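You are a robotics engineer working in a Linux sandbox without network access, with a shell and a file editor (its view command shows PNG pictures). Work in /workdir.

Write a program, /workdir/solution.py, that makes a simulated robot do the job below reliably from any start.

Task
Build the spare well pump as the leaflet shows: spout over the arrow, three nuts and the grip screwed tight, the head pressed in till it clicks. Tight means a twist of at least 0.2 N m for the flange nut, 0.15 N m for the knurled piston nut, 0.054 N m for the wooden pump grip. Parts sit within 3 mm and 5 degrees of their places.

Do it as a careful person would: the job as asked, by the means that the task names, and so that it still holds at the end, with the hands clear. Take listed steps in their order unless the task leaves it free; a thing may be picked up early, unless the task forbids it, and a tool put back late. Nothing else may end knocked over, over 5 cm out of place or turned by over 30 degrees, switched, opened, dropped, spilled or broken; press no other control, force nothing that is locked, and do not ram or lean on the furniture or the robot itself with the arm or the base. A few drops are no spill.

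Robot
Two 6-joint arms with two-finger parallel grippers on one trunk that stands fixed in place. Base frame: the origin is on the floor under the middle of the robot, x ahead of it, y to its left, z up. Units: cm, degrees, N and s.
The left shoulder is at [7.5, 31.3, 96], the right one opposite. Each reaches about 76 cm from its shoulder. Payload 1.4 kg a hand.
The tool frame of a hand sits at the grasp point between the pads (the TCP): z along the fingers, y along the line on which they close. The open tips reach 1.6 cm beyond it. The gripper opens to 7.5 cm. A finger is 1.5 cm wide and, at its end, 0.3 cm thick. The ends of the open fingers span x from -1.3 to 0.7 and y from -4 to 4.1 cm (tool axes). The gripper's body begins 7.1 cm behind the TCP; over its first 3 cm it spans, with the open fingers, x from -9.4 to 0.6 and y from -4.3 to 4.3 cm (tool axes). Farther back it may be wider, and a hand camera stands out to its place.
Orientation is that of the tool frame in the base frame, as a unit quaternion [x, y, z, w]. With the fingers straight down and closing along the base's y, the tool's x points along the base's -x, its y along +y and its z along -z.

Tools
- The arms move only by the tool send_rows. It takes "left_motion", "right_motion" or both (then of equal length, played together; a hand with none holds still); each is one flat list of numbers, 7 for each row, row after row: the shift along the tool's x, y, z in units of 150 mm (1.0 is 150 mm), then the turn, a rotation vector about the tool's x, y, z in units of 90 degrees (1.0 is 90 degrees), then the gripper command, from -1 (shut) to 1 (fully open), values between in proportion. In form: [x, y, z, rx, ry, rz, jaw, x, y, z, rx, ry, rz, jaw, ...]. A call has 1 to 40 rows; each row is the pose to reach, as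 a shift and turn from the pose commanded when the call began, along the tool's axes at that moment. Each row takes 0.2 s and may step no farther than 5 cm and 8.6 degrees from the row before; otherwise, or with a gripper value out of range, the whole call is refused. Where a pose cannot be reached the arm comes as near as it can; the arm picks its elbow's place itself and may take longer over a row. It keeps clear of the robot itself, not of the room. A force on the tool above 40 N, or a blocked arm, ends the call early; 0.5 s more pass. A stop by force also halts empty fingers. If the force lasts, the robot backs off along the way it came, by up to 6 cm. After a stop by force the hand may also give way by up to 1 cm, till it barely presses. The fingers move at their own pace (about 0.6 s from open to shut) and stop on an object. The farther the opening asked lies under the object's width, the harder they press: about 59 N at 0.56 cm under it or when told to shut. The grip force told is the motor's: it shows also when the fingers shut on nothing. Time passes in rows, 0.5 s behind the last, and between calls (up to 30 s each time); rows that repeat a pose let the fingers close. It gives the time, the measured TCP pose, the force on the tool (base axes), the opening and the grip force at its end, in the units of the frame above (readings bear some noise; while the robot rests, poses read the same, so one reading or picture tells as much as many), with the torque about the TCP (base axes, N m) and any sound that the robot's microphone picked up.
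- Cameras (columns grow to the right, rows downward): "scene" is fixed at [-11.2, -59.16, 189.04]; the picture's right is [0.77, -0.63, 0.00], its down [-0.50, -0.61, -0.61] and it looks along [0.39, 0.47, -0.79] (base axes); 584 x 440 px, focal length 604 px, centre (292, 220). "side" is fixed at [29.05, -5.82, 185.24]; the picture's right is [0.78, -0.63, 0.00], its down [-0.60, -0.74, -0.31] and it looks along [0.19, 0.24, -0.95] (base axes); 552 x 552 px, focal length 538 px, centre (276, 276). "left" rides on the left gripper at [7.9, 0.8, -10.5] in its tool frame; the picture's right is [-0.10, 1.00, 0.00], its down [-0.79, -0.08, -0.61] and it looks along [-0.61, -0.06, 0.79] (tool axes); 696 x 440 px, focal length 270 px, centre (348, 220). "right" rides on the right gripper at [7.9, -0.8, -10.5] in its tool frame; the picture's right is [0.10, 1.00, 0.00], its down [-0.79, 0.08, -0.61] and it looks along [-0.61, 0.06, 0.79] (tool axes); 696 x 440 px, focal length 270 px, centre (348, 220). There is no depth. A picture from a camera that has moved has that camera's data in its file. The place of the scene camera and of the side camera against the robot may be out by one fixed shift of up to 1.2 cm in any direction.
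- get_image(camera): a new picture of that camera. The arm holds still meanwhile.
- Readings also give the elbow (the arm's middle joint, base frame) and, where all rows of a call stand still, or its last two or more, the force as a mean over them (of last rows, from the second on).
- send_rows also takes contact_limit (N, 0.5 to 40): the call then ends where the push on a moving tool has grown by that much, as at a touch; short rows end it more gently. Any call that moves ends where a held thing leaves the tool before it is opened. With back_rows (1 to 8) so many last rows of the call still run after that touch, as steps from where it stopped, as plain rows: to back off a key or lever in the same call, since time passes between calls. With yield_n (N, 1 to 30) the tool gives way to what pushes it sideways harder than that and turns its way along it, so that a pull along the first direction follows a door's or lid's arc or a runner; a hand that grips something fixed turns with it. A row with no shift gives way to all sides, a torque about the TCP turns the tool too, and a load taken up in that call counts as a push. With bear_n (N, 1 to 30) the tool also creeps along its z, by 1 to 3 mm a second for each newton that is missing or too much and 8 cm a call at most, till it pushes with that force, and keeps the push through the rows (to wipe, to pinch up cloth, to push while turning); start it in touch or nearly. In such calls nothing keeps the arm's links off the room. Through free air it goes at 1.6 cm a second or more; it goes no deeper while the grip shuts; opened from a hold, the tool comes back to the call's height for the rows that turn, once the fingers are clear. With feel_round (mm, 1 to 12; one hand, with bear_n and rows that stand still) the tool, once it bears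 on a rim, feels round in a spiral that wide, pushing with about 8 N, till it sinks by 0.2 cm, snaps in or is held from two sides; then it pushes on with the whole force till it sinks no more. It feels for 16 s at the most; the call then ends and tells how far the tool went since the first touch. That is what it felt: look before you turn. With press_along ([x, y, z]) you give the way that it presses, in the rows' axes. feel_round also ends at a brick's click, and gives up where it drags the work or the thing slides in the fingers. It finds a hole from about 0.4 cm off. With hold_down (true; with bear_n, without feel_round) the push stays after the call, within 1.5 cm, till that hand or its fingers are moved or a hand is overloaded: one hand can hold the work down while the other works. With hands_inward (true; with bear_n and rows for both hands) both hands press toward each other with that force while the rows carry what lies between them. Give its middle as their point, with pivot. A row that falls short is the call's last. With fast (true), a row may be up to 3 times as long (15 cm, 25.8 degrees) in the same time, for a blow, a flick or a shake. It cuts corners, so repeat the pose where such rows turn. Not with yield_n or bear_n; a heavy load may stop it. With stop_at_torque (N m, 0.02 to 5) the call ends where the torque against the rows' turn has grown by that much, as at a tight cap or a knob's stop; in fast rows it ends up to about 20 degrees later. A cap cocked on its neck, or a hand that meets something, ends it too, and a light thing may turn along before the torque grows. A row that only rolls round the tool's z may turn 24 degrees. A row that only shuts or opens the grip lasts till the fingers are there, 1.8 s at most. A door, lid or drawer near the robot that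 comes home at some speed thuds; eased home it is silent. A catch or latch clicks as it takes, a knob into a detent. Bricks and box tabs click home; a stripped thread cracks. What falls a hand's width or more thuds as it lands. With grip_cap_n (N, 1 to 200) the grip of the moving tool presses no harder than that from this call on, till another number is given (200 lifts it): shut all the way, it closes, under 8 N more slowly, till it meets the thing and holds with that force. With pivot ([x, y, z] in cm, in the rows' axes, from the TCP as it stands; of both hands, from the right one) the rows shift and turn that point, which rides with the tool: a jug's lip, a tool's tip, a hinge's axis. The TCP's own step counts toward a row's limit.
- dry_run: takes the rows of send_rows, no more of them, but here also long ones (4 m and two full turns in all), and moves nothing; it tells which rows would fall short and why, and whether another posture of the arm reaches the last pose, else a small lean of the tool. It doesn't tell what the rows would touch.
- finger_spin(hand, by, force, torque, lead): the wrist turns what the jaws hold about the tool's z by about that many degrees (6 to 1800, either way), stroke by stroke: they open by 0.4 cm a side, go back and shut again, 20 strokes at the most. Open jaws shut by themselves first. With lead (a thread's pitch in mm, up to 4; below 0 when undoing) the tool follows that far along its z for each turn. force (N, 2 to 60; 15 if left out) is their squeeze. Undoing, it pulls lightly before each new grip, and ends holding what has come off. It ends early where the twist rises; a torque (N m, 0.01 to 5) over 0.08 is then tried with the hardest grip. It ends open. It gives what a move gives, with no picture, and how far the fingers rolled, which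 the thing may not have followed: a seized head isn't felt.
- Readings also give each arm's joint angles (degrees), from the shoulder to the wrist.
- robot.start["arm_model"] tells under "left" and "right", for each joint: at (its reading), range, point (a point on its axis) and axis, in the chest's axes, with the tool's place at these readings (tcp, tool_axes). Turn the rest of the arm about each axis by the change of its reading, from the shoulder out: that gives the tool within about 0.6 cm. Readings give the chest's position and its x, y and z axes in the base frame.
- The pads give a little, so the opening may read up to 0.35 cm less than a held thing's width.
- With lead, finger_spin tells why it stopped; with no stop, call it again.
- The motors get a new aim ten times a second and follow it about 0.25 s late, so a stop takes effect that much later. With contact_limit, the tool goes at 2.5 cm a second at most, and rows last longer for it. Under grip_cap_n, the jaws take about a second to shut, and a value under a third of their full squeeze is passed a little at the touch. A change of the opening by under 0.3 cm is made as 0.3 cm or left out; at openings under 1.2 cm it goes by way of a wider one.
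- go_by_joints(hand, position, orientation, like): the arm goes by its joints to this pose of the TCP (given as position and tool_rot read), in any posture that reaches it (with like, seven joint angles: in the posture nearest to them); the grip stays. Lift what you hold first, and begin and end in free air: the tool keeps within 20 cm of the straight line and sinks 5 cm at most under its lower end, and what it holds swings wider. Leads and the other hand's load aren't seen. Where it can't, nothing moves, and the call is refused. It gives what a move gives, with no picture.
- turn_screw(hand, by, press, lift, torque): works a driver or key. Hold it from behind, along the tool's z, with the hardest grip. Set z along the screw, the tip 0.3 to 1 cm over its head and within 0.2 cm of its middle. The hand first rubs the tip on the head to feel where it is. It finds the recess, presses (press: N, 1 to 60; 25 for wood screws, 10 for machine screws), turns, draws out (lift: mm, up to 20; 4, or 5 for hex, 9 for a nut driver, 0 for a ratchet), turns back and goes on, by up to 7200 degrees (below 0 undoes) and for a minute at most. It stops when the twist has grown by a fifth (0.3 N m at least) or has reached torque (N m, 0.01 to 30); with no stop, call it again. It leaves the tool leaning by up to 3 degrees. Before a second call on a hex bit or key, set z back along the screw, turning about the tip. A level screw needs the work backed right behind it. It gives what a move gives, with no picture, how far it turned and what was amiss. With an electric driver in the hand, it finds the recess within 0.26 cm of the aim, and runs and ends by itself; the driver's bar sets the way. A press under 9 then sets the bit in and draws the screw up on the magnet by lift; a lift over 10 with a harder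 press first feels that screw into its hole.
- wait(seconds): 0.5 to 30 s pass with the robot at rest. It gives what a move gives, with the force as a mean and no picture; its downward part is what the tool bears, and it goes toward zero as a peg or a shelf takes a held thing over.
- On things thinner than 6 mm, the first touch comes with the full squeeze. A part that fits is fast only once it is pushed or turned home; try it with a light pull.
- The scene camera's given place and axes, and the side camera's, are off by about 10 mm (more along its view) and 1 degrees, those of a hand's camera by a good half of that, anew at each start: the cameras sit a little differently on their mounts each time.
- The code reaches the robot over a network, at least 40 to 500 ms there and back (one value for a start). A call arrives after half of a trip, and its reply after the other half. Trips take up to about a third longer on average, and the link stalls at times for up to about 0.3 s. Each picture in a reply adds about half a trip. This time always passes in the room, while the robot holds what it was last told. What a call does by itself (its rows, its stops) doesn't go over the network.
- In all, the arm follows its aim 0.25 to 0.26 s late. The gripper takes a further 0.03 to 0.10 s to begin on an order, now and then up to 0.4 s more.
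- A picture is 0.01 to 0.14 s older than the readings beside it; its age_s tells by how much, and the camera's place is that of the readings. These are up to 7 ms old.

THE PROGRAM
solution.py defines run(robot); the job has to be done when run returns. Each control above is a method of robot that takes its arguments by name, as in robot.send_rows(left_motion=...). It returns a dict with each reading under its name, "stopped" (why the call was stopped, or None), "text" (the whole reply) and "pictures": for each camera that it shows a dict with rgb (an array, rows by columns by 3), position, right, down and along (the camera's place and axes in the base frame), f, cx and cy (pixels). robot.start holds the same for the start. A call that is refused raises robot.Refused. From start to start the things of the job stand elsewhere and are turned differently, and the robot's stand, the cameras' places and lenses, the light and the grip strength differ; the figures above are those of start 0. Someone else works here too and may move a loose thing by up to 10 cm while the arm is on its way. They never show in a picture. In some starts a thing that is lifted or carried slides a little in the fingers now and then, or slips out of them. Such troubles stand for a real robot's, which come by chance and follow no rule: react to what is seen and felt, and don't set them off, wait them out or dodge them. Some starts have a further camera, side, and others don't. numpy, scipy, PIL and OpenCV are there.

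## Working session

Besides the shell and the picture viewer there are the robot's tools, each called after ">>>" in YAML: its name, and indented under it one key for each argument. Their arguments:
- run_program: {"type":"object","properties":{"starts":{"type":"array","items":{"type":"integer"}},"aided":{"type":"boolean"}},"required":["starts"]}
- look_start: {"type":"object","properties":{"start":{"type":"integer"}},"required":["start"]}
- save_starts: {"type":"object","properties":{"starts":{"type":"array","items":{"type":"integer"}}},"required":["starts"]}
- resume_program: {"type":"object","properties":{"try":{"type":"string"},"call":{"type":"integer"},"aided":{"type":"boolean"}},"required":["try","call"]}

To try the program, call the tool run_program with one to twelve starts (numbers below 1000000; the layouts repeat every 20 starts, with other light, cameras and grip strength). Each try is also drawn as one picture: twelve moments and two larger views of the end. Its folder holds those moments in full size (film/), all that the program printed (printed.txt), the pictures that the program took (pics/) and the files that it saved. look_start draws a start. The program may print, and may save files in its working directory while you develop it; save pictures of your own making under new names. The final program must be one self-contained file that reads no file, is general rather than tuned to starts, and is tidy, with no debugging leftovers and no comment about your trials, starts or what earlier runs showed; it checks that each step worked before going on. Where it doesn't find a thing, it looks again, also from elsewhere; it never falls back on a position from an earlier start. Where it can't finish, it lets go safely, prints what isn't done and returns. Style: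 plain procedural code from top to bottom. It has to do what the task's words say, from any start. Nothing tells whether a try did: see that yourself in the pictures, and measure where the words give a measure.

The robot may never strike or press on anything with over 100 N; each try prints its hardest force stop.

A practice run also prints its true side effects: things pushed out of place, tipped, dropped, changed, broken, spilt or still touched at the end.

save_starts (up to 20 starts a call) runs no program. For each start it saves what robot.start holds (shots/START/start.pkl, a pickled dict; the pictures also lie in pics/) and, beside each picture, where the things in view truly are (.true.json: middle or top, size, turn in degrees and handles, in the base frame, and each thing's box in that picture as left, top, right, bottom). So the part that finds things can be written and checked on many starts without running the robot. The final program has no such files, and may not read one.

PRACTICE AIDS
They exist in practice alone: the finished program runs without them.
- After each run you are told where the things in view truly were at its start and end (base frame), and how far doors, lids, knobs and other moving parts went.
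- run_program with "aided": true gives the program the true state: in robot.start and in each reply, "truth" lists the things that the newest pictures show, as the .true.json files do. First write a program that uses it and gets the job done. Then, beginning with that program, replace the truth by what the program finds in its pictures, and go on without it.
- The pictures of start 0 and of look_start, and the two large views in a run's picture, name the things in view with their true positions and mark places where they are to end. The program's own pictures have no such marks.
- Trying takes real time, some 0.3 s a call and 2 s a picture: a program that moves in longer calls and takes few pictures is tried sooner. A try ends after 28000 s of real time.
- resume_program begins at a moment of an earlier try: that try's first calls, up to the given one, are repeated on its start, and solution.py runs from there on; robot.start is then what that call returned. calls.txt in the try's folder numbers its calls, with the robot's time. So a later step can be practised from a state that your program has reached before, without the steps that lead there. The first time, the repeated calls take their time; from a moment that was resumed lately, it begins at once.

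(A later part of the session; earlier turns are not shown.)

```bash
cd /workdir; cat src/g_plan.py src/h_move.py
```

```text
# ---------------------------------------------------------------- keeping clear

LEAFLET = shape([loft(level(rectangle(16.5, 45, -23, 23), -1.2), level(rectangle(31, 45, -23, 23), 27), WOOD)], 50.0)
# Balls that cover the gripper's body, its wrist and its camera: x, y, z and radius.
BALLS = np.array([(x, y, -8.2, 2.2) for x in (-7.4, -4.3, -1.2) for y in (-2.3, 2.3)]
                 + [(-4.4, 0, -12, 3.2), (-4.4, 0, -16.6, 3.6), (-8.5, 0, -16.6, 4.2), (0.5, 0, -11, 1.0),
                    (3, 0, -11, 0.8), (5.5, 0, -11, 0.8), (8.5, 0.8, -11.2, 1.6)])


def hand_balls(hand, poses, gap):
    """Middles and radii of balls that cover a hand and its forearm, for many poses."""
    points = [apply(shift(y=side * gap / 2), FINGERS[side].at[::3]) for side in (1, -1)]
    points += [[(x, side * (gap / 2 + 2.4), z) for x in (-9.3, -6, -2.5, 0.9) for z in (-6, -9)] for side in (1, -1)]
    points = np.vstack(points)
    radii = np.r_[0.7 * np.clip(-(points[:, 2] + 1) / 5, 0, 1), BALLS[:, 3], np.full(5, 4.5)]
    points = np.vstack([points, BALLS[:, :3] * (1, SIDE[hand], 1)])
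    middles = points @ poses[:, :3, :3].transpose(0, 2, 1) + poses[:, None, :3, 3]
    return np.concatenate([middles, forearm(hand, poses)], 1), radii


def carried(holder):
    """The parts that ride with a hand or with another part."""
    held = [name for name in PARTS if name in world.frames and world.frames[name].parent == holder]
    return held + [rider for name in held for rider in carried(name)]


def obstacles(skip=()):
    bodies = [(SHAPES[name], where(name)) for name in PARTS if name in world.frames and name not in skip]
    return bodies + ([(LEAFLET, where('board'))] if 'board' in world.frames else [])


def clearance(hand, poses, gap, bodies, load=(), other=None):
    """For each pose, how far a hand and its load are from the top, the bodies, the other hand and the end of reach."""
    poses = np.array(poses)
    readings = poses @ (inverse(where(hand)) @ shift(*world.errors[hand][18:]) @ world.read[hand])
    readings[:, :3, 3] -= world.errors[hand][18:]
    result = joints(hand, readings)[1] / 2 - 1
    reached = result > -1
    if reached.any():
        poses = poses[reached]
        middles, radii = hand_balls(hand, poses, gap)
        if len(load):
            middles = np.concatenate([middles, load @ poses[:, :3, :3].transpose(0, 2, 1) + poses[:, None, :3, 3]], 1)
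            radii = np.r_[radii, np.zeros(len(load))]
        points = middles.reshape(-1, 3)
        free = np.minimum(distance(points, bodies, 8.5), points[:, 2] - ground(points) + 0.3)
        if other is not None:
            free = np.minimum(free, distance_to_hand(points, OTHER[hand], other))
        result[reached] = np.minimum(result[reached], (free.reshape(len(poses), -1) - radii).min(1))
    return result


def distance_to_hand(points, hand, T):
    middles, radii = hand_balls(hand, T[None], world.gap[hand])
    result = distance(points, hand_bodies(T, world.gap[hand]), 8.5)
    for middle, radius in zip(middles[0][radii > 0.75], radii[radii > 0.75]):
        result = np.minimum(result, norm(points - middle) - radius)
    return result


def load_points(hand):
    points = [apply(inverse(where(hand)) @ where(name), SHAPES[name].at[::5]) for name in carried(hand)]
    return np.vstack(points) if points else ()


def natural(hand, T, back, up, share):
    """A pose drawn back and up from T, and turned by some share toward the arm's own direction."""
    out = unit((T[:3, 3] - shoulder(hand)) * (1, 1, 0))
    point = T[:3, 3] - back * out + up * Z
    pitch = between(T[:3, 2], -Z)
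    easy = aim(point, bearing(out), pitch if carried(hand) else max(pitch, 45))
    T = shift(*point - T[:3, 3]) @ T
    return T @ pose(share * step_of(inverse(T) @ easy))


def find_way(hand, goal, gap):
    """The shortest of many ways by which a hand gets to a goal untouched, with its load over the table, or None."""
    start, bodies, load, other = where(hand), obstacles(carried(hand)), load_points(hand), where(OTHER[hand])
    ends = clearance(hand, [start, goal], gap, bodies, load, other) - 0.25
    chance, ways, top = np.random.default_rng(1), [[start, goal]], max(start[2, 3], goal[2, 3])
    for i in range(500):
        size, vias = 3 + i / 20, []
        for T in (start, goal):
            back, up, share = chance.uniform((-0.5, 0, -0.5), 1)
            vias.append(natural(hand, T, back * size, up * size + (top - T[2, 3]) * chance.integers(2), max(share, 0)))
        ways.append([start] + (vias, vias[:1], vias[1:], vias)[i % 4] + [goal])
    if len(load):
        rim = min(inside_board(start[:3, 3]), inside_board(goal[:3, 3]), 0) - 0.1
        ways = [way for way in ways if min(inside_board(T[:3, 3]) for T in way) > rim]
    for way in sorted(ways, key=lambda way: sum(norm(b[:3, 3] - a[:3, 3]) for a, b in zip(way, way[1:]))):
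        poses = [start] + [T for a, b in zip(way, way[1:]) for T in glide(a, b, 1.5, 6.0)]
        gone = np.r_[0, np.cumsum(norm(np.diff([T[:3, 3] for T in poses], axis=0)))]
        need = np.minimum(2.0, np.minimum(ends[0] + 0.15 * gone, ends[1] + 0.15 * (gone[-1] - gone)))
        if all((clearance(hand, poses[k::4], gap, bodies, load, other) >= need[k::4]).all()
               for k in (2, 0, 1, 3) if k < len(poses)):
            return way[1:]
    return None


# ---------------------------------------------------------------- moving and looking

TRIM_LIMIT = np.array([1.5, 1.5, 1.5, 4, 4, 4])
# Degrees by which each joint trails its command per N m.
GIVE = np.degrees(1 / np.array([360, 360, 360, 13.5, 13.5, 13.5]))


def note(reply):
    world.reply = reply
    for hand in HANDS:
        note_pose(hand, read_pose(reply, hand))
        world.gap[hand] = reply[hand + '_finger_gap']


def send(legs, **options):
    """Plays rows of (commanded pose, opening) for one hand or both, and tells whether all of them ran."""
    motion = {}
    for hand, rows in legs.items():
        back = inverse(world.sent[hand])
        motion[hand + '_motion'] = [float(value) for T, gap in rows
                                    for value in (*step_of(back @ T) / (15, 15, 15, 90, 90, 90), 2 * gap / OPEN - 1)]
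    reply = world.robot.send_rows(**motion, **options)
    note(reply)
    done = not reply['stopped'] and 'out of reach' not in reply['text']
    for hand, rows in legs.items():
        world.sent[hand], world.jaw[hand] = rows[-1]
        if not done:
            world.sent[hand], world.trim[hand] = world.read[hand], np.eye(4)
    return done


def command(hand, T):
    return reading_for(hand, T) @ world.trim[hand]


def go(hand, T, gap=None, step=2.0, **options):
    """Moves a hand straight to a pose."""
    gap = world.jaw[hand] if gap is None else gap
    rows = [(P, gap) for P in glide(world.sent[hand], command(hand, T), step, 8.2)]
    return all(send({hand: rows[i:i + 40]}, **options) for i in range(0, len(rows), 40))


def miss(hand, T):
    """How far a hand is from a pose, with 8 degrees counted as a centimetre."""
    step = step_of(inverse(where(hand)) @ T)
    return max(norm(step[:3]), norm(step[3:]) / 8)


def settle(hand, T, marks, tolerance, upward=0.4):
    """Moves through free air until the marks, given in the tool's axes, truly are where the pose T puts them."""
    for _ in range(8):
        go(hand, T)
        misses = apply(T, marks) - apply(where(hand), marks)
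        if norm(misses * (1, 1, upward)).max() < tolerance:
            break
        step = step_of(inverse(where(hand)) @ T)
        trim = step_of(world.trim[hand]) + step * (0.9 if norm(step[:3]) > 0.3 else 0.4)
        world.trim[hand] = pose(trim.clip(-TRIM_LIMIT, TRIM_LIMIT))


def push(hand, T, point, force):
    """Commands a hand so far beyond the pose T that its soft joints put just this force on a point."""
    reading = reading_for(hand, T)
    q = joints(hand, reading)[0]
    ideal, axes, _ = chain(hand, q)
    torques = np.degrees(axes.T @ np.r_[force, np.cross(point, force)]) / 100
    beyond = chain(hand, q + torques * (GIVE + world.errors[hand][12:18]))[0] @ inverse(ideal) @ reading
    poses = glide(world.sent[hand], beyond, 1.0, 3.0)
    return send({hand: [(P, world.jaw[hand]) for P in poses + 3 * poses[-1:]]})


def set_jaws(hand, gap, rows=1, **options):
    send({hand: [(world.sent[hand], min(gap, OPEN))] * rows}, **options)


def travel(hand, goal, gap=None):
    """Takes a hand through free air to a pose."""
    way = find_way(hand, goal, world.gap[hand] if gap is None else max(gap, world.gap[hand]))
    if way is None:
        raise Trouble(f'the {hand} hand finds no free way')
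    if not carried(hand):
        world.trim[hand] = np.eye(4)
    for T in way:
        if not go(hand, T, gap, 4.0):
            raise Trouble(f'the {hand} hand was stopped on its way')


def park(hand):
    T = aim((27, 38 * SIDE[hand], 101), -10 * SIDE[hand], 20)
    if miss(hand, T) > 3:
        travel(hand, T)


def make_room(hand, goal):
    """Parks the other hand if it is idle and near to where this one is going."""
    other = OTHER[hand]
    middles, radii = hand_balls(hand, np.array([goal, goal @ shift(z=-4)]), OPEN)
    free = distance_to_hand(middles.reshape(-1, 3), other, where(other)).reshape(2, -1) - radii
    if free.min() < 3.9 and not carried(other):
        park(other)


def picture(hand):
    view = new_view(hand, world.robot.get_image(camera=hand)['pictures'][hand])
    paint(view)
    return view


def look(hand):
    view = picture(hand)
    view.report = digest(view)
    return view


def watch(hand, point, partner):
    """Sets a hand's camera on a point, looking across the line of sight of the partner hand at the given pose."""
    poses = [aim(point, heading, pitch) @ shift(-1.5, 0, -far)
             for heading in range(-120, 121, 10) for pitch in (35, 50, 65, 80) for far in (7, 11, 15, 20)]
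    free = clearance(hand, poses, OPEN, obstacles(), other=partner)
    bodies = hand_bodies(partner, world.gap[OTHER[hand]]) + obstacles(carried(OTHER[hand]))
    sight = unit((point - apply(partner, LENS[OTHER[hand]][:3, 3])) * (1, 1, 0))
    best = (-9, None)
    for T, room in zip(poses, free):
        if room > 2:
            eye = apply(T, LENS[hand][:3, 3])
            way = unit(point - eye)
            marks = point - 1.2 * way + np.outer((-0.5, 0, 0.5), np.cross(way, Z)) + 0.3 * Z
            score = (1 - abs(way @ sight) - 0.5 * abs(way[2] + 0.4) - hidden(eye, marks, bodies).mean()
                     - 0.03 * norm(point - eye) + 0.1 * min(room, 5) - 0.002 * miss(hand, T))
            best = max(best, (score, T), key=lambda entry: entry[0])
    if best[1] is None:
        raise Trouble(f'the {hand} hand finds no place to watch from')
    if miss(hand, best[1]) > 2:
        travel(hand, best[1], OPEN)


# ---------------------------------------------------------------- the survey

LOOKOUTS = (((30, 10, 106), 0, 18, 0.0), ((34, 15, 100), 35, 10, OPEN), ((38, 28, 100), 0, 15, 0.0),
            ((36, 22, 101), -65, 18, OPEN))


def face_arrow(views):
    """Turns the foot's model round if its white arrow shows on the other side."""
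    scores = []
    for T in (where('foot'), where('foot') @ turn(Z, 180)):
        arrow, plate = (apply(T, level([(3.8, -y), (3.8, y), (4.3, -y / 2), (4.3, y / 2)], 1.45)) for y in (0.4, 4))
        score = 0
        for view in views:
            seen = in_picture(view, arrow) & ~hidden(view.T[:3, 3], arrow, view.hands + [(SHAPES['foot'], T)])
            light, dark = (view.tone[sample(view.tone, project(view, points)[0])].min(1) for points in (arrow, plate))
            score += (light[seen] - np.median(dark) - 0.12).sum()
        scores.append(score)
    if scores[1] > scores[0]:
        lay('foot', where('foot') @ turn(Z, 180))


def look_round():
    views = []
    for hand in sorted(HANDS, key=lambda h: -where(h)[1, 3] * SIDE[h]):
        park(hand)
    for hand, s in SIDE.items():
        for (x, y, z), heading, pitch, gap in LOOKOUTS:
            travel(hand, aim((x, y * s, z), heading * s, pitch), gap)
            views.append(picture(hand))
        park(hand)
    return views


def survey(views):
    if not any(find_board(view) for view in views):
        raise Trouble('the board is not to be seen')
    for hand in HANDS:
        find_lens(hand, [view for view in views if view.hand == hand])
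    digest_again(views)
    for view in views:
        paint(view)
    search(('foot', 'barrel', 'gasket', 'head', 'grip'), views)
    face_arrow(views)
    digest_again(views)
    search(('piston', 'poppet', 'knurl', 'seal', 'nut1', 'nut2'), views)
    return digest_again(views)


def begin(robot):
    world.robot, world.reply = robot, robot.start
    start_filter(robot.start)
    world.sent, world.jaw = dict(world.read), dict.fromkeys(HANDS, OPEN)
    world.grasp = {}
    world.trim = {hand: np.eye(4) for hand in HANDS}
```

```bash
cd /workdir; cat src/i_handle.py
```

```text
# ---------------------------------------------------------------- taking and setting down

# For each grasp: the part, the point on it between the pads, its width there, how far out on the pads, the squeeze.
GRASPS = {key: SimpleNamespace(part=part, point=np.array(point, float), width=width, pads=np.array([0.15, 0, out]),
                               squeeze=squeeze, opening=min(width + 1.8, OPEN))
          for key, part, point, width, out, squeeze in (
              ('stud1', 'foot', (0, -STUD_Y, 5.2), 0.76, 0.6, 200), ('stud2', 'foot', (0, STUD_Y, 5.2), 0.76, 0.6, 200),
              ('gasket', 'gasket', (0, 0, 0.15), 6.16, 1.2, None), ('poppet', 'poppet', (0, 0, 2.8), 1.26, 1.15, 30),
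              ('barrel', 'barrel', (0, 0, 10.6), 5.56, 0.0, 200), ('nut1', 'nut1', (0, 0, 1.1), 2.62, 1.0, 30),
              ('nut2', 'nut2', (0, 0, 1.1), 2.62, 1.0, 30), ('piston', 'piston', (0, 0, 15.0), 0.78, 0.3, 200),
              ('neck', 'piston', (0, 0, 13.3), 0.78, 0.9, 200), ('shank', 'piston', (0, 0, 10.0), 0.78, 0.95, 12),
              ('disc', 'piston', (0, 0, 0.15), 4.06, 1.1, 200), ('seal', 'seal', (0, 0, 1.25), 4.24, 1.15, 15),
              ('knurl', 'knurl', (0, 0, 2.05), 2.44, 0.9, 40), ('head', 'head', (0, 0, 1.3), 5.76, 0.9, 200),
              ('grip', 'grip', (0, 0, 2.77), 2.16, 0.2, 200))}


def hold_on(key, heading, pitch):
    """The tool's pose in a part's own frame when it has that grasp."""
    return aim(GRASPS[key].point, heading, pitch) @ shift(*-GRASPS[key].pads)


def heading_of(T):
    return wrap(bearing(T[:3, 1]) - 90)


def upright(hold, point, heading):
    """The tool's pose when a part, held as given, stands upright on a point."""
    return shift(*point) @ turn(Z, heading - heading_of(hold)) @ hold


def holds_for(key, T, pitches):
    """Ways to hold a part that is at the pose T: from all round if it stands, else with level jaws along it."""
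    if T[2, 2] > 0.5:
        headings = (90, -90) if key in ('gasket', 'grip') else range(0, 360, 10)
        return [hold_on(key, heading, pitch) for pitch in pitches for heading in headings]
    return [inverse(T) @ aim(apply(T, GRASPS[key].point), bearing(T[:3, 2]) + back, pitch) @ shift(*-GRASPS[key].pads)
            for pitch in (0, 10, -10, 20, -20, 30, 40, 50) for back in (0, 180)]


def room_to_take(hand, key, poses):
    """How free a hand is at each of these poses, on its way in and on its way up."""
    name, poses = GRASPS[key].part, np.array(poses)
    bodies = obstacles([name] + carried(name))
    return np.min([clearance(hand, P, GRASPS[key].opening, bodies) + extra
                   for P, extra in ((poses, 0.3), (poses @ shift(z=-4), -0.3), (shift(z=3) @ poses, 0))], 0)


def choose_hold(key, T, pitches, rate=None):
    """The hand and the hold that suit best, both at the pose T and by rate(hand, holds) for what comes after."""
    holds, best = np.array(holds_for(key, T, pitches)), (0, None, None)
    for hand in HANDS:
        free = room_to_take(hand, key, T @ holds)
        good = np.nonzero(free > 0.45)[0]
        if len(good):
            later = rate(hand, holds[good]) if rate else np.ones(len(good))
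            scores = (np.minimum(free[good], 1.5) + joints(hand, T @ holds[good])[1].clip(max=30) / 40
                      + 2 * np.minimum(later, 1.5) - 0.3 * good / len(holds) - 9 * (later < 0.3))
            best = max(best, (scores.max(), hand, holds[good[scores.argmax()]]), key=lambda entry: entry[0])
    return best[1:]


def expect(name, *views):
    if not any(name in view.report and view.report[name].size > 20 and not poor(view.report[name]) for view in views):
        world.misses[name] = MISSES
        raise Trouble(f'the {name} is not where it should be')


def reach(hand, key, hold):
    """Brings the open fingers round a part, looking on the way."""
    grasp = GRASPS[key]
    make_room(hand, where(grasp.part) @ hold)
    travel(hand, where(grasp.part) @ hold @ shift(z=-4), grasp.opening)
    expect(grasp.part, look(hand))
    go(hand, where(grasp.part) @ hold @ shift(z=-1.5))
    view = look(hand)
    settle(hand, where(grasp.part) @ hold, [grasp.pads], 0.13, 1.0)
    return view


def shut_on(hand, grasp, squeeze):
    set_jaws(hand, 0.0, 3, grip_cap_n=squeeze)
    if abs(world.gap[hand] + 0.15 - grasp.width) > 0.45:
        raise Trouble(f'the {grasp.part} is not between the fingers')


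def take_hold(hand, key):
    """Shuts the jaws on a part, which then rides with the hand, centred between the pads."""
    grasp = GRASPS[key]
    if key == 'gasket':
        set_jaws(hand, grasp.width - 0.8, 3)
        SHAPES[key] = gasket_shape(world.gap[hand] / grasp.width)
    else:
        shut_on(hand, grasp, grasp.squeeze)
    loosen(grasp.part, (0.06, 0.4, 0.06, 3, 1, 3), where(hand) @ shift(*grasp.pads))
    attach(grasp.part, hand)
    world.grasp[hand] = grasp
    for _ in range(2):
        across = where(hand)[:3, 1]
        points = apply(where(grasp.part), grasp.point + np.outer((-0.6, 0.6), Z))
        learn([across @ point_rows(grasp.part, point, hand) for point in points],
              (where(hand)[:3, 3] - points) @ across, (0.05, 0.05))


def release(hand, parent=None):
    """Notes that a hand holds nothing any more."""
    grasp = world.grasp.pop(hand)
    if world.frames[grasp.part].parent == hand:
        attach(grasp.part, parent)
    SHAPES['gasket'] = gasket_shape(1.0)
    loosen(grasp.part, (0.1, 0.1, 0.1, 1, 1, 1))
    return grasp


def let_go(hand, parent=None):
    set_jaws(hand, release(hand, parent).opening, 2, grip_cap_n=200)
    withdraw(hand)


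def withdraw(hand):
    world.trim[hand] = np.eye(4)
    go(hand, where(hand) @ shift(z=-4))


def slacken(hand, amount=1.0):
    """Allows that the held part has slid or swung between the pads."""
    grasp = world.grasp[hand]
    loosen(grasp.part, np.array((0.15, 0.02, 0.15, 0.4, 4, 0.4)) * amount, where(hand) @ shift(*grasp.pads))


def pick(hand, key, hold):
    reach(hand, key, hold)
    take_hold(hand, key)
    go(hand, shift(z=3.5) @ where(hand))
    slacken(hand)
    expect(GRASPS[key].part, look(hand))


def take_from(hand, key, heading, pitch):
    """Takes hold of an upright part with the fingers toward heading; the other hand lets go of it."""
    name = GRASPS[key].part
    giver = world.frames[name].parent
    reach(hand, key, hold_on(key, heading - bearing(where(name)[:3, 0]), pitch))
    take_hold(hand, key)
    if giver in HANDS:
        let_go(giver)
        slacken(hand)
        look_both(hand)


def spare_spots(name):
    """Free spots on the board, the handiest first."""
    spots = apply(where('board'), grid(np.arange(-12.5, 12, 2.5), np.arange(-38, 39, 2.5), 0))
    free = distance(spots + Z, obstacles([name] + carried(name)) + world.reserved, 12)
    far = np.min([norm((spots - shoulder(hand))[:, :2]) for hand in HANDS], 0)
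    scores = free.clip(max=8) - 0.15 * np.abs(far - 40) - 0.04 * norm(spots - where(name)[:3, 3])
    order = np.argsort(-scores)
    return spots[order[(free > MARKS[name][2] + 2)[order]]]


def set_down(hand, wanted=None):
    """Sets the held part down on a free spot, if possible at a pose T for which wanted(T) holds."""
    name = world.grasp[hand].part
    ways = [np.eye(4)] + [shift(z=1.2) @ turn(Y, angle) for angle in (90, -90) if name == 'knurl']
    hold = upright(inverse(world.frames[name].T), (0, 0, 0), 0)
    choices = []
    for spot in spare_spots(name)[:150]:
        poses = np.array([shift(*spot) @ turn(Z, angle) @ way for way in ways for angle in range(0, 360, 15)])
        free = room_to_take(hand, name, poses @ hold)
        order = np.argsort(-np.minimum(free, 1) - joints(hand, poses @ hold)[1] / 100)
        choices += [poses[i] for i in order if free[i] > 0.4][:12:2 if name == 'knurl' else 12]
        if len(choices) > 150:
            break
    if not choices:
        raise Trouble(f'there is no place to set the {name} down')
    T = next((T for T in choices if wanted is None or wanted(T)), choices[0])
    make_room(hand, T @ hold)
    travel(hand, shift(z=2) @ T @ hold)
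    slacken(hand)
    expect(name, look(hand))
    hold = upright(inverse(world.frames[name].T), (0, 0, 0), 0)
    settle(hand, shift(z=0.5) @ T @ hold, [world.grasp[hand].pads], 0.2, 1.0)
    go(hand, shift(z=-0.15) @ T @ hold, step=0.3)
    let_go(hand)
    lay(name, T @ turn(Z, -heading_of(inverse(where(name)) @ where(hand))))
    expect(name, look(hand))


def move_aside(name, wanted):
    hand, hold = choose_hold(name, where(name), SEATS[name].pitches + (25, 15))
    if hand is None:
        raise Trouble(f'the {name} is out of reach')
    pick(hand, name, hold)
    set_down(hand, wanted)


def stand_piston(wanted):
    """Raises the lying piston by its rod, which turns between the lightly shut pads, and stands it on the board."""
    T = where('piston')
    rim, point = apply(T, unit(T[2, :3] * (-1, -1, 0)) * 2.03), apply(T, GRASPS['shank'].point)
    arc = [turn(unit(np.cross(T[:3, 2], Z)), share * between(T[:3, 2], Z), rim) for share in np.linspace(0, 1, 16)]
    shifts = [shift(*apply(A, point) - point) for A in arc]
    shifts.append(shift(z=4) @ shifts[-1])

    def rate(hand, holds):
        return np.min([clearance(hand, S @ T @ holds, 1.0, obstacles(['piston']) + [(DISC, A @ T)])
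                       - 2 * (T @ holds)[:, 2, 2] ** 8 * 0.3 for S, A in zip(shifts[1::3], arc[1::3] + arc[-1:])], 0)

    hand, hold = choose_hold('shank', T, (), rate)
    if hand is None:
        raise Trouble('the piston is out of reach')
    reach(hand, 'shank', hold)
    take_hold(hand, 'shank')
    start = where(hand)
    send({hand: [(command(hand, S @ start), 0.0) for S in shifts + shifts[-1:] * 3]})
    set_jaws(hand, 0.0, 3, grip_cap_n=200)
    hanging = shift(*apply(where(hand), GRASPS['shank'].pads) - GRASPS['shank'].point)
    set_frame('piston', hand, inverse(where(hand)) @ hanging, (0.05, 0.05, 0.3, 0.5, 0.5, 0.1))
    slacken(hand, 2)
    expect('piston', look(hand))
    set_down(hand, wanted)


# ---------------------------------------------------------------- fitting parts together

# For each part: what it goes on and where it enters that, how far down it ends, how closely it has to be lined up,
# and the pitches and the headings, for the left hand, that suit for it.
SEATS = {name: SimpleNamespace(base=base, point=point, home=home, tolerance=tolerance, pitches=pitches, headings=headings)
         for name, base, point, home, tolerance, pitches, headings in (
             ('gasket', 'foot', (0, 0, STUD_TOP), 2.9, 0.07, (35, 25, 45), (-90,)),
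             ('poppet', 'foot', (0, 0, FLANGE_TOP), 1.54, 0.08, (40, 30, 50), (-50, -70, -30)),
             ('barrel', 'foot', (0, 0, STUD_TOP), 2.6, 0.07, (45, 55, 35, 65), (-50,)),
             ('nut1', 'foot', (0, -STUD_Y, STUD_TOP), 1.8, 0.06, (50, 45, 40), (-55, -70, -40)),
             ('nut2', 'foot', (0, STUD_Y, STUD_TOP), 1.8, 0.06, (50, 45, 40), (-55, -70, -40)),
             ('piston', 'barrel', (0, 0, BARREL_HEIGHT), 10.2, 0.08, (70, 60, 80), (-45, -30, -60)),
             ('seal', 'piston', (0, 0, ROD_TOP), 15.05, 0.07, (45, 35, 55), (-45, -30, -60)),
             ('knurl', 'piston', (0, 0, ROD_TOP), 14.81, 0.06, (50, 40, 55), (-45, -30, -60)),
             ('head', 'piston', (0, 0, ROD_TOP), 6.85, 0.06, (45, 35, 55), (-40, -30, -55)),
             ('grip', 'piston', (0, 0, ROD_TOP), 1.42, 0.06, (45, 40, 50, 35), (-45, -55, -35)))}


def entry(name):
    return apply(where(SEATS[name].base), SEATS[name].point)


def depth_of(name):
    return (entry(name) - where(name)[:3, 3]) @ where(SEATS[name].base)[:3, 2]


def on_seat(name):
    """Tells whether a part has entered its seat."""
    return (name in SEATS and SEATS[name].base in world.frames and name in world.frames
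            and norm((where(name)[:3, 3] - entry(name))[:2]) < 0.6 and 0.2 < depth_of(name) < SEATS[name].home + 0.6)


def seat(name, depth, doubt):
    """Enters a part as sitting at some depth on its seat."""
    set_frame(name, SEATS[name].base, shift(*SEATS[name].point) @ shift(z=-depth), doubt)


def over_seat(name, hold, heading, height):
    """The tool's pose when a part, held as given, is at some height over its entry, the fingers toward heading."""
    T = upright(hold, entry(name) + height * Z, heading)
    if name in ('gasket', 'barrel'):
        period = 360 if name == 'barrel' else 180
        skew = bearing(where('foot')[:3, 0]) - bearing((T @ inverse(hold))[:3, 0])
        T = turn(Z, (skew + period / 2) % period - period / 2, entry(name)) @ T
    return T


def held_at(name, heading, height):
    return over_seat(name, inverse(world.frames[name].T), heading, height)


def holes(name):
    """The points of a held part that have to meet their counterparts, in the tool's axes."""
    ys = (STUD_Y, -STUD_Y) if name in ('gasket', 'barrel') else (0,)
    return apply(world.frames[name].T, [(0, y, 0) for y in ys])


def plan_fetch(name, T):
    """The hand, the hold and the heading at the seat for a part that is at the pose T, or None."""
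    bodies = obstacles([name] + carried(name) + ['piston'] * (SEATS[name].base == 'piston'))
    lowest = {'nut1': 0.8, 'nut2': 0.8, 'seal': 6.5, 'knurl': 6.0}.get(name, SEATS[name].home)

    def rates(hand, holds):
        return np.array([np.min([clearance(hand, [over_seat(name, hold, heading * SIDE[hand], height) for hold in holds],
                                           GRASPS[name].opening, bodies) + extra
                                 for height, extra in ((2, 0), (-lowest, 0.8))], 0).clip(max=1.5) - 0.05 * i
                         for i, heading in enumerate(SEATS[name].headings)])

    hand, hold = choose_hold(name, T, SEATS[name].pitches, lambda hand, holds: rates(hand, holds).max(0))
    return hand and (hand, hold, SEATS[name].headings[rates(hand, [hold]).argmax()] * SIDE[hand])


def fetch(name):
    """Takes a part and brings it over its seat, with the other hand's camera on it; gives hand and heading."""
    if name == 'piston' and where(name)[2, 2] < 0.5:
        stand_piston(lambda T: plan_fetch(name, T))
    for _ in range(3):
        plan = plan_fetch(name, where(name))
        if plan:
            break
        move_aside(name, lambda T: plan_fetch(name, T))
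    else:
        raise Trouble(f'no hand can bring the {name} to its place')
    hand, hold, heading = plan
    pick(hand, name, hold)
    make_room(hand, held_at(name, heading, 2))
    travel(hand, held_at(name, heading, 2))
    watch(OTHER[hand], entry(name), where(hand))
    slacken(hand)
    expect(name, *look_both(hand))
    return hand, heading


def enter(hand, name, heading, depths=(0.7,)):
    """Lines a held part up over its seat with both cameras and lets it in by the first few millimetres."""
    tolerance = SEATS[name].tolerance
    for _ in range(5):
        for _ in range(5):
            settle(hand, held_at(name, heading, 0.35), holes(name), 0.8 * tolerance)
            look_both(hand)
            misses = apply(held_at(name, heading, 0.35), holes(name)) - apply(where(hand), holes(name))
            if norm(misses * (1, 1, 0.3)).max() < tolerance:
                break
        for depth in depths:
            go(hand, held_at(name, heading, -depth), step=0.15)
            slacken(hand)
            look_both(hand)
            if (apply(where(hand), holes(name))[:, 2] > entry(name)[2] - depth + 0.4).any():
                break
        else:
            return
        go(hand, held_at(name, heading, 0.8), step=0.3)
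        slacken(hand)
        look_both(hand)
    raise Trouble(f'the {name} does not go in')


def bring_in(name):
    """Ends with a part in a hand and entered into its seat; gives hand and heading."""
    if on_seat(name):
        hand, hold = choose_hold(name, where(name), SEATS[name].pitches,
                                 lambda hand, holds: np.array([1.5 - abs(heading_of(where(name) @ hold) + 50 * SIDE[hand]) / 60
                                                               for hold in holds]))
        if hand is None:
            raise Trouble(f'the {name} is out of reach')
        reach(hand, name, hold)
        take_hold(hand, name)
        watch(OTHER[hand], entry(name), where(hand))
        return hand, heading_of(where(hand))
    hand, heading = fetch(name)
    enter(hand, name, heading, (0.7, 2.1) if carried(name) else (0.7,))
    return hand, heading
```

```bash
cd /workdir; cat src/j_screw.py src/k_foot.py src/l_steps.py
```

```text
# ---------------------------------------------------------------- screwing

def find_on_seat(name, views):
    """Finds how far down its stud or rod a part sits, and lets it ride with that from now on."""
    depths = np.arange(SEATS[name].home - 1.6, SEATS[name].home + 0.3, 0.05)
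    scores = match(SHAPES[name], where(SEATS[name].base) @ shift(*SEATS[name].point), -np.outer(depths, Z),
                   [(view, uncovered(view, view.hands)) for view in views], 0.05)
    seat(name, depths[scores.argmax()], (0.03, 0.03, 0.1, 1, 1, 0.1))
    for view in views:
        view.report = digest(view)
    expect(name, *views)


def plan_strokes(hand, key, pitches):
    """The hold and the widest free range of headings for turning a part clockwise about its upright axis."""
    name, other = GRASPS[key].part, where(OTHER[hand]) if carried(OTHER[hand]) else None
    headings, bodies, best = np.arange(130, -131, -5), obstacles([name, 'seal'] if name == 'knurl' else [name]), (0, None)
    for pitch in pitches:
        job = SimpleNamespace(key=key, hold=hold_on(key, 0, pitch), gap=GRASPS[key].width + 1.4)
        poses = np.array([stroke_pose(job, heading) for heading in headings])
        sunk = shift(z=0 if name == 'piston' else depth_of(name) - SEATS[name].home) @ poses
        free = np.minimum(*(clearance(hand, P, job.gap, bodies, other=other) for P in (poses, sunk)))
        free[1:][np.abs(np.diff(joints(hand, poses)[0][:, :3], axis=0)).max(1) > 7] = 0
        for count in range(5, 18):
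            room = np.lib.stride_tricks.sliding_window_view(free, count).min(1)
            score = count + 10 * min(room.max(), 0.7) + min(room.max(), 2)
            if room.max() > 0.2 and score > best[0]:
                windows = np.nonzero(room > room.max() - 0.08)[0]
                job.first = headings[windows[len(windows) // 2]]
                job.last = job.first - 5 * (count - 1)
                best = (score, job)
    if best[1] is None:
        raise Trouble(f'the {hand} hand has no room to turn the {name}')
    return best[1]


def stroke_pose(job, heading):
    grasp = GRASPS[job.key]
    return shift(*apply(where(grasp.part), grasp.point) - grasp.point + 0.3 * Z) @ turn(Z, heading) @ job.hold


def sweep(hand, job, start, end, gap, count=5):
    """Rows that work the jaws and then take a hand round the job's axis, easing in and out."""
    shares = (1 - np.cos(np.linspace(0, np.pi, count + 1))) / 2
    return [(command(hand, stroke_pose(job, start + share * (end - start))), gap) for share in shares]


def begin_strokes(hand, job):
    middle = (job.first + job.last) / 2
    travel(hand, stroke_pose(job, middle) @ shift(z=-3), job.gap)
    expect(GRASPS[job.key].part, look(hand))
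    settle(hand, stroke_pose(job, middle), [GRASPS[job.key].pads], 0.15, 1.0)
    world.trim[hand] = pose(step_of(world.trim[hand]) * (0.5, 0.5, 0.5, 0, 0, 0))
    send({hand: sweep(hand, job, middle, job.first, job.gap)}, fast=True)


def three_strokes(jobs):
    """Turns parts on by three quick strokes, with one hand or with both; after a stop the hands begin anew."""
    legs = {}
    for hand, job in jobs.items():
        shut = 0.1 if job.key == 'neck' else GRASPS[job.key].width - 0.35
        legs[hand] = 3 * (sweep(hand, job, job.first, job.last, shut) + sweep(hand, job, job.last, job.first, job.gap))
    if not send(legs, fast=True):
        for hand, job in jobs.items():
            set_jaws(hand, job.gap, 2)
            go(hand, shift(z=0.3) @ where(hand) @ shift(z=-3))
            look(hand)
        for hand, job in jobs.items():
            begin_strokes(hand, job)


def run_down(jobs):
    """Turns nuts down their threads until they sink no farther."""
    depths = {hand: [] for hand in jobs}
    for hand, job in jobs.items():
        begin_strokes(hand, job)
    while jobs:
        three_strokes(jobs)
        for hand, job in list(jobs.items()):
            loosen(job.key, (0, 0, 0.1, 0, 0, 0))
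            if OTHER[hand] in world.grasp:
                slacken(OTHER[hand], 0.5)
            look(hand)
            depths[hand].append(depth_of(job.key))
            stalled = len(depths[hand]) > 3 and depths[hand][-1] < max(depths[hand][:-3]) + 0.05
            if stalled and depths[hand][-1] < SEATS[job.key].home - 0.25:
                raise Trouble(f'the {job.key} does not run down its thread')
            if stalled or depths[hand][-1] > SEATS[job.key].home - 0.02:
                jobs = {other: jobs[other] for other in jobs if other != hand}


def twist_on(hand):
    return world.reply[hand + '_wrist_torque'][2]


def tighten(hand, job, twist):
    """Slow strokes with the hardest grip, whose pads slip before a thread suffers, until three have met this twist."""
    end, felt = max(job.last, job.first - 55), []
    while sum(value > twist for value in felt) < 3:
        if len(felt) == 20:
            raise Trouble(f'the {job.key} does not get tight')
        go(hand, stroke_pose(job, job.first), job.gap)
        shut_on(hand, GRASPS[job.key], 200)
        rows = sweep(hand, job, job.first, end, 0.0, 10)
        send({hand: rows + rows[-1:] * 3})
        loaded = twist_on(hand)
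        set_jaws(hand, job.gap, 4)
        felt.append(loaded - twist_on(hand))
        go(hand, stroke_pose(job, end))
        send({hand: sweep(hand, job, end, job.first, job.gap)}, fast=True)
        loosen(job.key, (0, 0, 0.03, 0, 0, 0))
        if OTHER[hand] in world.grasp:
            slacken(OTHER[hand], 0.5)
        look(hand)
    if depth_of(job.key) < SEATS[job.key].home - 0.25:
        raise Trouble(f'the {job.key} is stuck above its seat')
    withdraw(hand)


# ---------------------------------------------------------------- bringing the foot within reach of both hands

SMALL_PARTS = ('poppet', 'nut1', 'nut2', 'piston', 'seal', 'knurl')
BEST_PLACE = np.array([50.0, 1.0, BOARD_TOP])
# Drawn by a stud, the foot turns about a point this far along the line of its studs; the pull that it takes.
TRAIL, PULL = 18.0, 11.0


def foot_goal():
    """The pose nearest to the best place at which the foot is free on the board, its arrow toward the robot."""
    outline, bodies = SHAPES['foot'].at[::10] * (-1, -1, 0), obstacles(SMALL_PARTS + ('foot',))
    spots = grid(np.arange(46, 70), np.arange(-12, 25), BOARD_TOP)
    for spot in spots[np.argsort(norm(spots - BEST_PLACE))]:
        if inside_board(outline + spot).min() > 0 and distance(outline + spot + 2 * Z, bodies, 6).min() > 4.5:
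            return shift(*spot) @ turn(Z, 180)
    raise Trouble('there is no room for the foot')


def dragged(T, key, way):
    """The poses through which the foot goes when a stud is drawn along a straight way."""
    poses, count = [T], int(norm(way)) + 1
    for _ in range(count):
        stud = apply(poses[-1], GRASPS[key].point)
        line = unit((stud - poses[-1][:3, 3]) * (1, 1, 0))
        angle = np.degrees(np.cross(line, way / count)[2] / TRAIL)
        poses.append(shift(*way / count) @ turn(Z, angle, stud) @ poses[-1])
    return poses


def next_drag(T, goal):
    """Which stud to draw next and along what way, or None if the foot is near enough to its goal."""
    skew = wrap(bearing(goal[:3, 0]) - bearing(T[:3, 0]))
    if abs(skew) < 8 and norm((goal - T)[:2, 3]) < 2:
        return None
    ahead = goal @ turn(Z, np.clip(skew, -50, 50) - skew)
    ways = {key: (apply(ahead, GRASPS[key].point) - apply(T, GRASPS[key].point)) * (1, 1, 0) for key in ('stud1', 'stud2')}
    for key, way in ways.items():
        across = np.cross(Z, unit((apply(T, GRASPS[key].point) - T[:3, 3]) * (1, 1, 0)))
        way += across * np.clip(skew / 15, -5, 5) * (abs(skew) > 30)
    key = max(ways, key=lambda key: norm(ways[key]))
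    return key, ways[key] * min(1, 12 / norm(ways[key]))


def foot_track(goal):
    poses = [where('foot')]
    for _ in range(20):
        drag = next_drag(poses[-1], goal)
        if drag:
            poses += dragged(poses[-1], *drag)[2::2]
    return [(SHAPES['foot'], T) for T in poses + [goal]]


def in_the_way(name, T, track, goal):
    points = apply(T, SHAPES[name].at[::5])
    points[:, 2] = BOARD_TOP + 0.7
    tall = name == 'piston' and T[2, 2] > 0.5
    return distance(points, track, 9).min() < (8 if tall else 2) or tall and norm(((T - goal)[:2, 3]) / (1, 1.4)) < 20


def drag(key, way):
    """Draws the foot by a stud, and finds how it has turned."""
    poses, point = dragged(where('foot'), key, way), GRASPS[key].point

    def rate(hand, holds):
        return np.min([clearance(hand, shift(*apply(T, point) - apply(poses[0], point)) @ poses[0] @ holds,
                                 GRASPS[key].opening, obstacles(['foot']) + [(FAR_STUD[key], T)]) - 0.5
                       for T in (poses[0], poses[len(poses) // 2], poses[-1])], 0)

    hand, hold = choose_hold(key, poses[0], (40, 30, 50, 60), rate)
    if hand is None:
        return False
    reach(hand, key, hold)
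    shut_on(hand, GRASPS[key], 200)
    start, stud = where(hand), apply(where('foot'), point)
    steps = np.linspace(0, 1, int(norm(way) / 0.7) + 2)
    for share, pull in ((steps[:1], PULL), (steps[1:], PULL), (steps[-1:], 0)):
        if not push(hand, [(shift(*way * s) @ start, stud + way * s) for s in share], pull * unit(way)):
            break
    moved = (where(hand) - start)[:3, 3] * (1, 1, 0)
    set_jaws(hand, GRASPS[key].opening, 2)
    go(hand, shift(z=3) @ where(hand) @ shift(z=-5))
    view, guess = picture(hand), dragged(where('foot'), key, moved)[-1]
    moves, masked = grid(*[np.arange(-1.5, 1.6, 0.3)] * 2, 0), [(view, uncovered(view, view.hands))]
    turned = [turn(Z, angle, stud + moved) @ guess for angle in range(-24, 25, 3)]
    scores = np.array([match(SHAPES['foot'], T, moves, masked, 0.15) for T in turned])
    i, j = np.unravel_index(scores.argmax(), scores.shape)
    lay('foot', shift(*moves[j]) @ turned[i])
    view.report = digest(view)
    expect('foot', view)
    return True


def place_foot():
    goal = foot_goal()
    for _ in range(40):
        track = foot_track(goal)
        world.reserved = world.fixtures + track[::3] + track[-1:]
        blocking = [name for name in SMALL_PARTS if in_the_way(name, where(name), track, goal)]
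        if blocking:
            name = min(blocking, key=lambda name: where(name)[0, 3] - 50 * (name == 'piston'))
            shift_part = stand_piston if name == 'piston' and where(name)[2, 2] < 0.5 else partial(move_aside, name)
            shift_part(lambda T: not in_the_way(name, T, [(body, P @ shift()) for body, P in track], goal))
        elif next_drag(where('foot'), goal):
            key, way = next_drag(where('foot'), goal)
            other = 'stud1' if key == 'stud2' else 'stud2'
            if not (drag(key, way) or drag(key, way / 2) or drag(other, 6 * unit((goal - where('foot'))[:3, 3]))):
                raise Trouble('the foot is out of reach')
        else:
            world.reserved = world.fixtures
            return
    raise Trouble('the foot does not get to its place')


# ---------------------------------------------------------------- the steps of the leaflet

def lay_in(name):
    """Lowers the gasket, the poppet or the barrel onto the foot."""
    hand, heading = bring_in(name)
    go(hand, held_at(name, heading, -SEATS[name].home), step=0.4)
    let_go(hand, 'foot')
    loosen(name, (0.1, 0.1, 0.3, 1, 1, 1))
    expect(name, *look_both(hand))
    if not on_seat(name) or depth_of(name) < SEATS[name].home - 0.25 or between(where(name)[:3, 2], Z) > 5:
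        raise Trouble(f'the {name} does not sit right')
    world.covered |= {'gasket': {'gasket'}, 'barrel': {'poppet'}}.get(name, set())


def put_on_nut(name):
    if name == 'nut1' and 'nut2' in world.frames and where('nut1')[1, 3] < where('nut2')[1, 3] and not on_seat('nut2'):
        left, right = where('nut2'), where('nut1')
        lay('nut1', left)
        lay('nut2', right)
    if not on_seat(name):
        hand, _ = bring_in(name)
        let_go(hand, 'foot')
        find_on_seat(name, [picture(hand) for hand in HANDS])


def tighten_nuts():
    jobs = {hand: plan_strokes(hand, name, (60, 65, 55, 50, 45)) for hand, name in zip(HANDS, ('nut1', 'nut2'))}
    for group in [jobs] if not world.failures['tighten the flange nuts'] else [{hand: jobs[hand]} for hand in HANDS]:
        run_down(group)
        for hand, job in group.items():
            tighten(hand, job, 0.23)


def lower_piston(hand, heading):
    go(hand, held_at('piston', heading, 0.2 - SEATS['piston'].home), step=0.6)
    slacken(hand)
    look_both(hand)
    if depth_of('piston') < SEATS['piston'].home - 1:
        raise Trouble('the piston does not go down the barrel')
    let_go(hand, 'barrel')
    seat('piston', SEATS['piston'].home, (0.15, 0.15, 0.03, 0.5, 0.5, 0.1))
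    world.covered |= set(carried('piston'))
    expect('piston', *look_both(hand))


def insert_piston():
    lower_piston(*bring_in('piston'))


def piston_may_lean():
    loosen('piston', (0.1, 0.1, 0, 0.3, 0.3, 0))


def thread_on(name, depth):
    """Lets the seal or the knurled nut down the rod as far as the barrel's mouth, and lets it slide on from there."""
    hand, heading = bring_in(name)
    go(hand, upright(inverse(world.frames[name].T), entry('piston') + 0.3 * Z, heading), step=0.4)
    slacken(hand)
    piston_may_lean()
    look_both(hand)
    if depth_of(name) < 5:
        raise Trouble(f'the {name} does not slide down the rod')
    go(hand, upright(inverse(world.frames[name].T), entry('piston') - 0.3 * Z, heading), step=0.2)
    let_go(hand, 'piston')
    seat(name, depth, (0.05, 0.05, 0.1, 1, 1, 0.1))
    world.covered.add(name)
    piston_may_lean()
    look_both(hand)


def raise_piston(hand, height):
    heading = heading_of(where(hand))
    go(hand, held_at('piston', heading, height), step=0.8)
    settle(hand, shift(z=height + depth_of('piston')) @ where(hand), [world.grasp[hand].pads], 0.25, 1.0)
    slacken(hand)


def tighten_knurl():
    """Runs the nut down while a hand holds the rod, and tightens it while a hand holds the piston's disc."""
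    take_from('right', 'piston', 70, 85)
    raise_piston('right', -0.9)
    watch('left', apply(where('piston'), (0, 0, 3)), where('right'))
    look_both('right')
    world.covered -= {'seal', 'knurl'}
    view = picture('left')
    find_on_seat('knurl', [view])
    expect('seal', view)
    run_down({'left': plan_strokes('left', 'knurl', (90, 80))})
    withdraw('left')
    raise_piston('right', 2.6)
    look_both('right')
    take_from('left', 'disc', -65, 90)
    job = plan_strokes('right', 'knurl', (80, 90, 70))
    begin_strokes('right', job)
    tighten('right', job, 0.17)
    return_piston()


def return_piston():
    take_from('right', 'piston', 60, 85)
    watch('left', entry('piston'), where('right'))
    enter('right', 'piston', 60, (0.7, 2.1))
    lower_piston('right', 60)


def press_head():
    hand, heading = bring_in('head')

    def over_mouth(height):
        return upright(inverse(world.frames['head'].T), entry('piston') + height * Z, heading)

    if depth_of('head') < 5.5:
        go(hand, over_mouth(0.5), step=0.4)
        watch(OTHER[hand], entry('piston'), where(hand))
        for _ in range(2):
            slacken(hand)
            piston_may_lean()
            look_both(hand)
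            settle(hand, over_mouth(0.3), holes('head'), 0.06)
        go(hand, over_mouth(-0.5), step=0.15)
    for force in (12, 19, 25, 29, 33):
        if not world.clicked:
            push(hand, [(over_mouth(-0.5), entry('piston'))], -force * Z)
    push(hand, [(over_mouth(-0.5), entry('piston'))], 0 * Z)
    let_go(hand, 'barrel')
    loosen('head', (0.1, 0.1, 0.3, 1, 1, 0))
    expect('head', *look_both(hand))
    if not world.clicked or depth_of('head') < SEATS['head'].home - 0.25 or between(where('head')[:3, 2], Z) > 4:
        raise Trouble('the head has not clicked home')


def twist_grip(hand, holder):
    """Bears down on the grip and turns it against the held rod; gives the twist that this takes."""
    T, point, twists_felt = where(hand), where('grip')[:3, 3], []
    for squeezed, force in ((False, 0), (True, 14)):
        if squeezed:
            shut_on(holder, GRASPS['neck'], 200)
        for angle in (0, -12, -24):
            push(hand, [(turn(Z, angle, point) @ T, point)], -force * Z)
        twists_felt.append(twist_on(hand))
        set_jaws(holder, GRASPS['neck'].width + 1.4, 2)
        push(hand, [(turn(Z, angle, point) @ T, point) for angle in (-24, 0)], 0 * Z)
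    return twists_felt[1] - twists_felt[0]


def screw_on_grip():
    """Holds the grip on the rod while the other hand turns the rod into it."""
    hand, heading = bring_in('grip')
    other = OTHER[hand]
    go(hand, held_at('grip', heading, -1.3), step=0.15)
    slacken(hand)
    piston_may_lean()
    look_both(hand)
    job = plan_strokes(other, 'neck', (92, 85))
    job.first, job.last = job.last, job.first
    for rounds in (7, 3, 3, 3):
        begin_strokes(other, job)
        for _ in range(rounds * 80 // (job.last - job.first)):
            three_strokes({other: job})
        go(other, stroke_pose(job, (job.first + job.last) / 2))
        twist = twist_grip(hand, other)
        withdraw(other)
        go(hand, held_at('grip', heading, -SEATS['grip'].home - 0.3), step=0.2)
        slacken(hand)
        look(other)
        if twist > 0.06 and depth_of('grip') > SEATS['grip'].home - 0.15:
            break
    else:
        raise Trouble('the grip does not get tight')
    let_go(hand, 'barrel')
    skew = (bearing(where('foot')[:3, 0]) - bearing(where('grip')[:3, 0]) + 90) % 180 - 90
    middle, skew = (job.first + job.last) / 2, np.clip(skew, -80, 80)
    park(hand)
    go(other, stroke_pose(job, middle))
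    send({other: sweep(other, job, middle, middle - skew / 2, job.gap, 8)})
    shut_on(other, GRASPS['neck'], 30)
    send({other: sweep(other, job, middle - skew / 2, middle + skew / 2, 0.0, 16)})
    set_jaws(other, job.gap, 2, grip_cap_n=200)
    world.frames['grip'].T = world.frames['grip'].T @ turn(Z, skew)
    withdraw(other)


STEPS = (('bring the foot within reach', ('foot',) + SMALL_PARTS, place_foot),
         ('lay the gasket on', ('gasket',), partial(lay_in, 'gasket')),
         ('put the poppet in', ('poppet',), partial(lay_in, 'poppet')),
         ('set the barrel on', ('barrel',), partial(lay_in, 'barrel')),
         ('put the first flange nut on', ('nut1',), partial(put_on_nut, 'nut1')),
         ('put the second flange nut on', ('nut2',), partial(put_on_nut, 'nut2')),
         ('tighten the flange nuts', (), tighten_nuts),
         ('put the piston in', ('piston',), insert_piston),
         ('put the seal on', ('seal',), partial(thread_on, 'seal', SEATS['seal'].home)),
         ('put the knurled nut on', ('knurl',), partial(thread_on, 'knurl', 14.1)),
         ('tighten the knurled nut', (), tighten_knurl),
         ('press the head in', ('head',), press_head),
         ('screw the grip on', ('grip',), screw_on_grip))
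```

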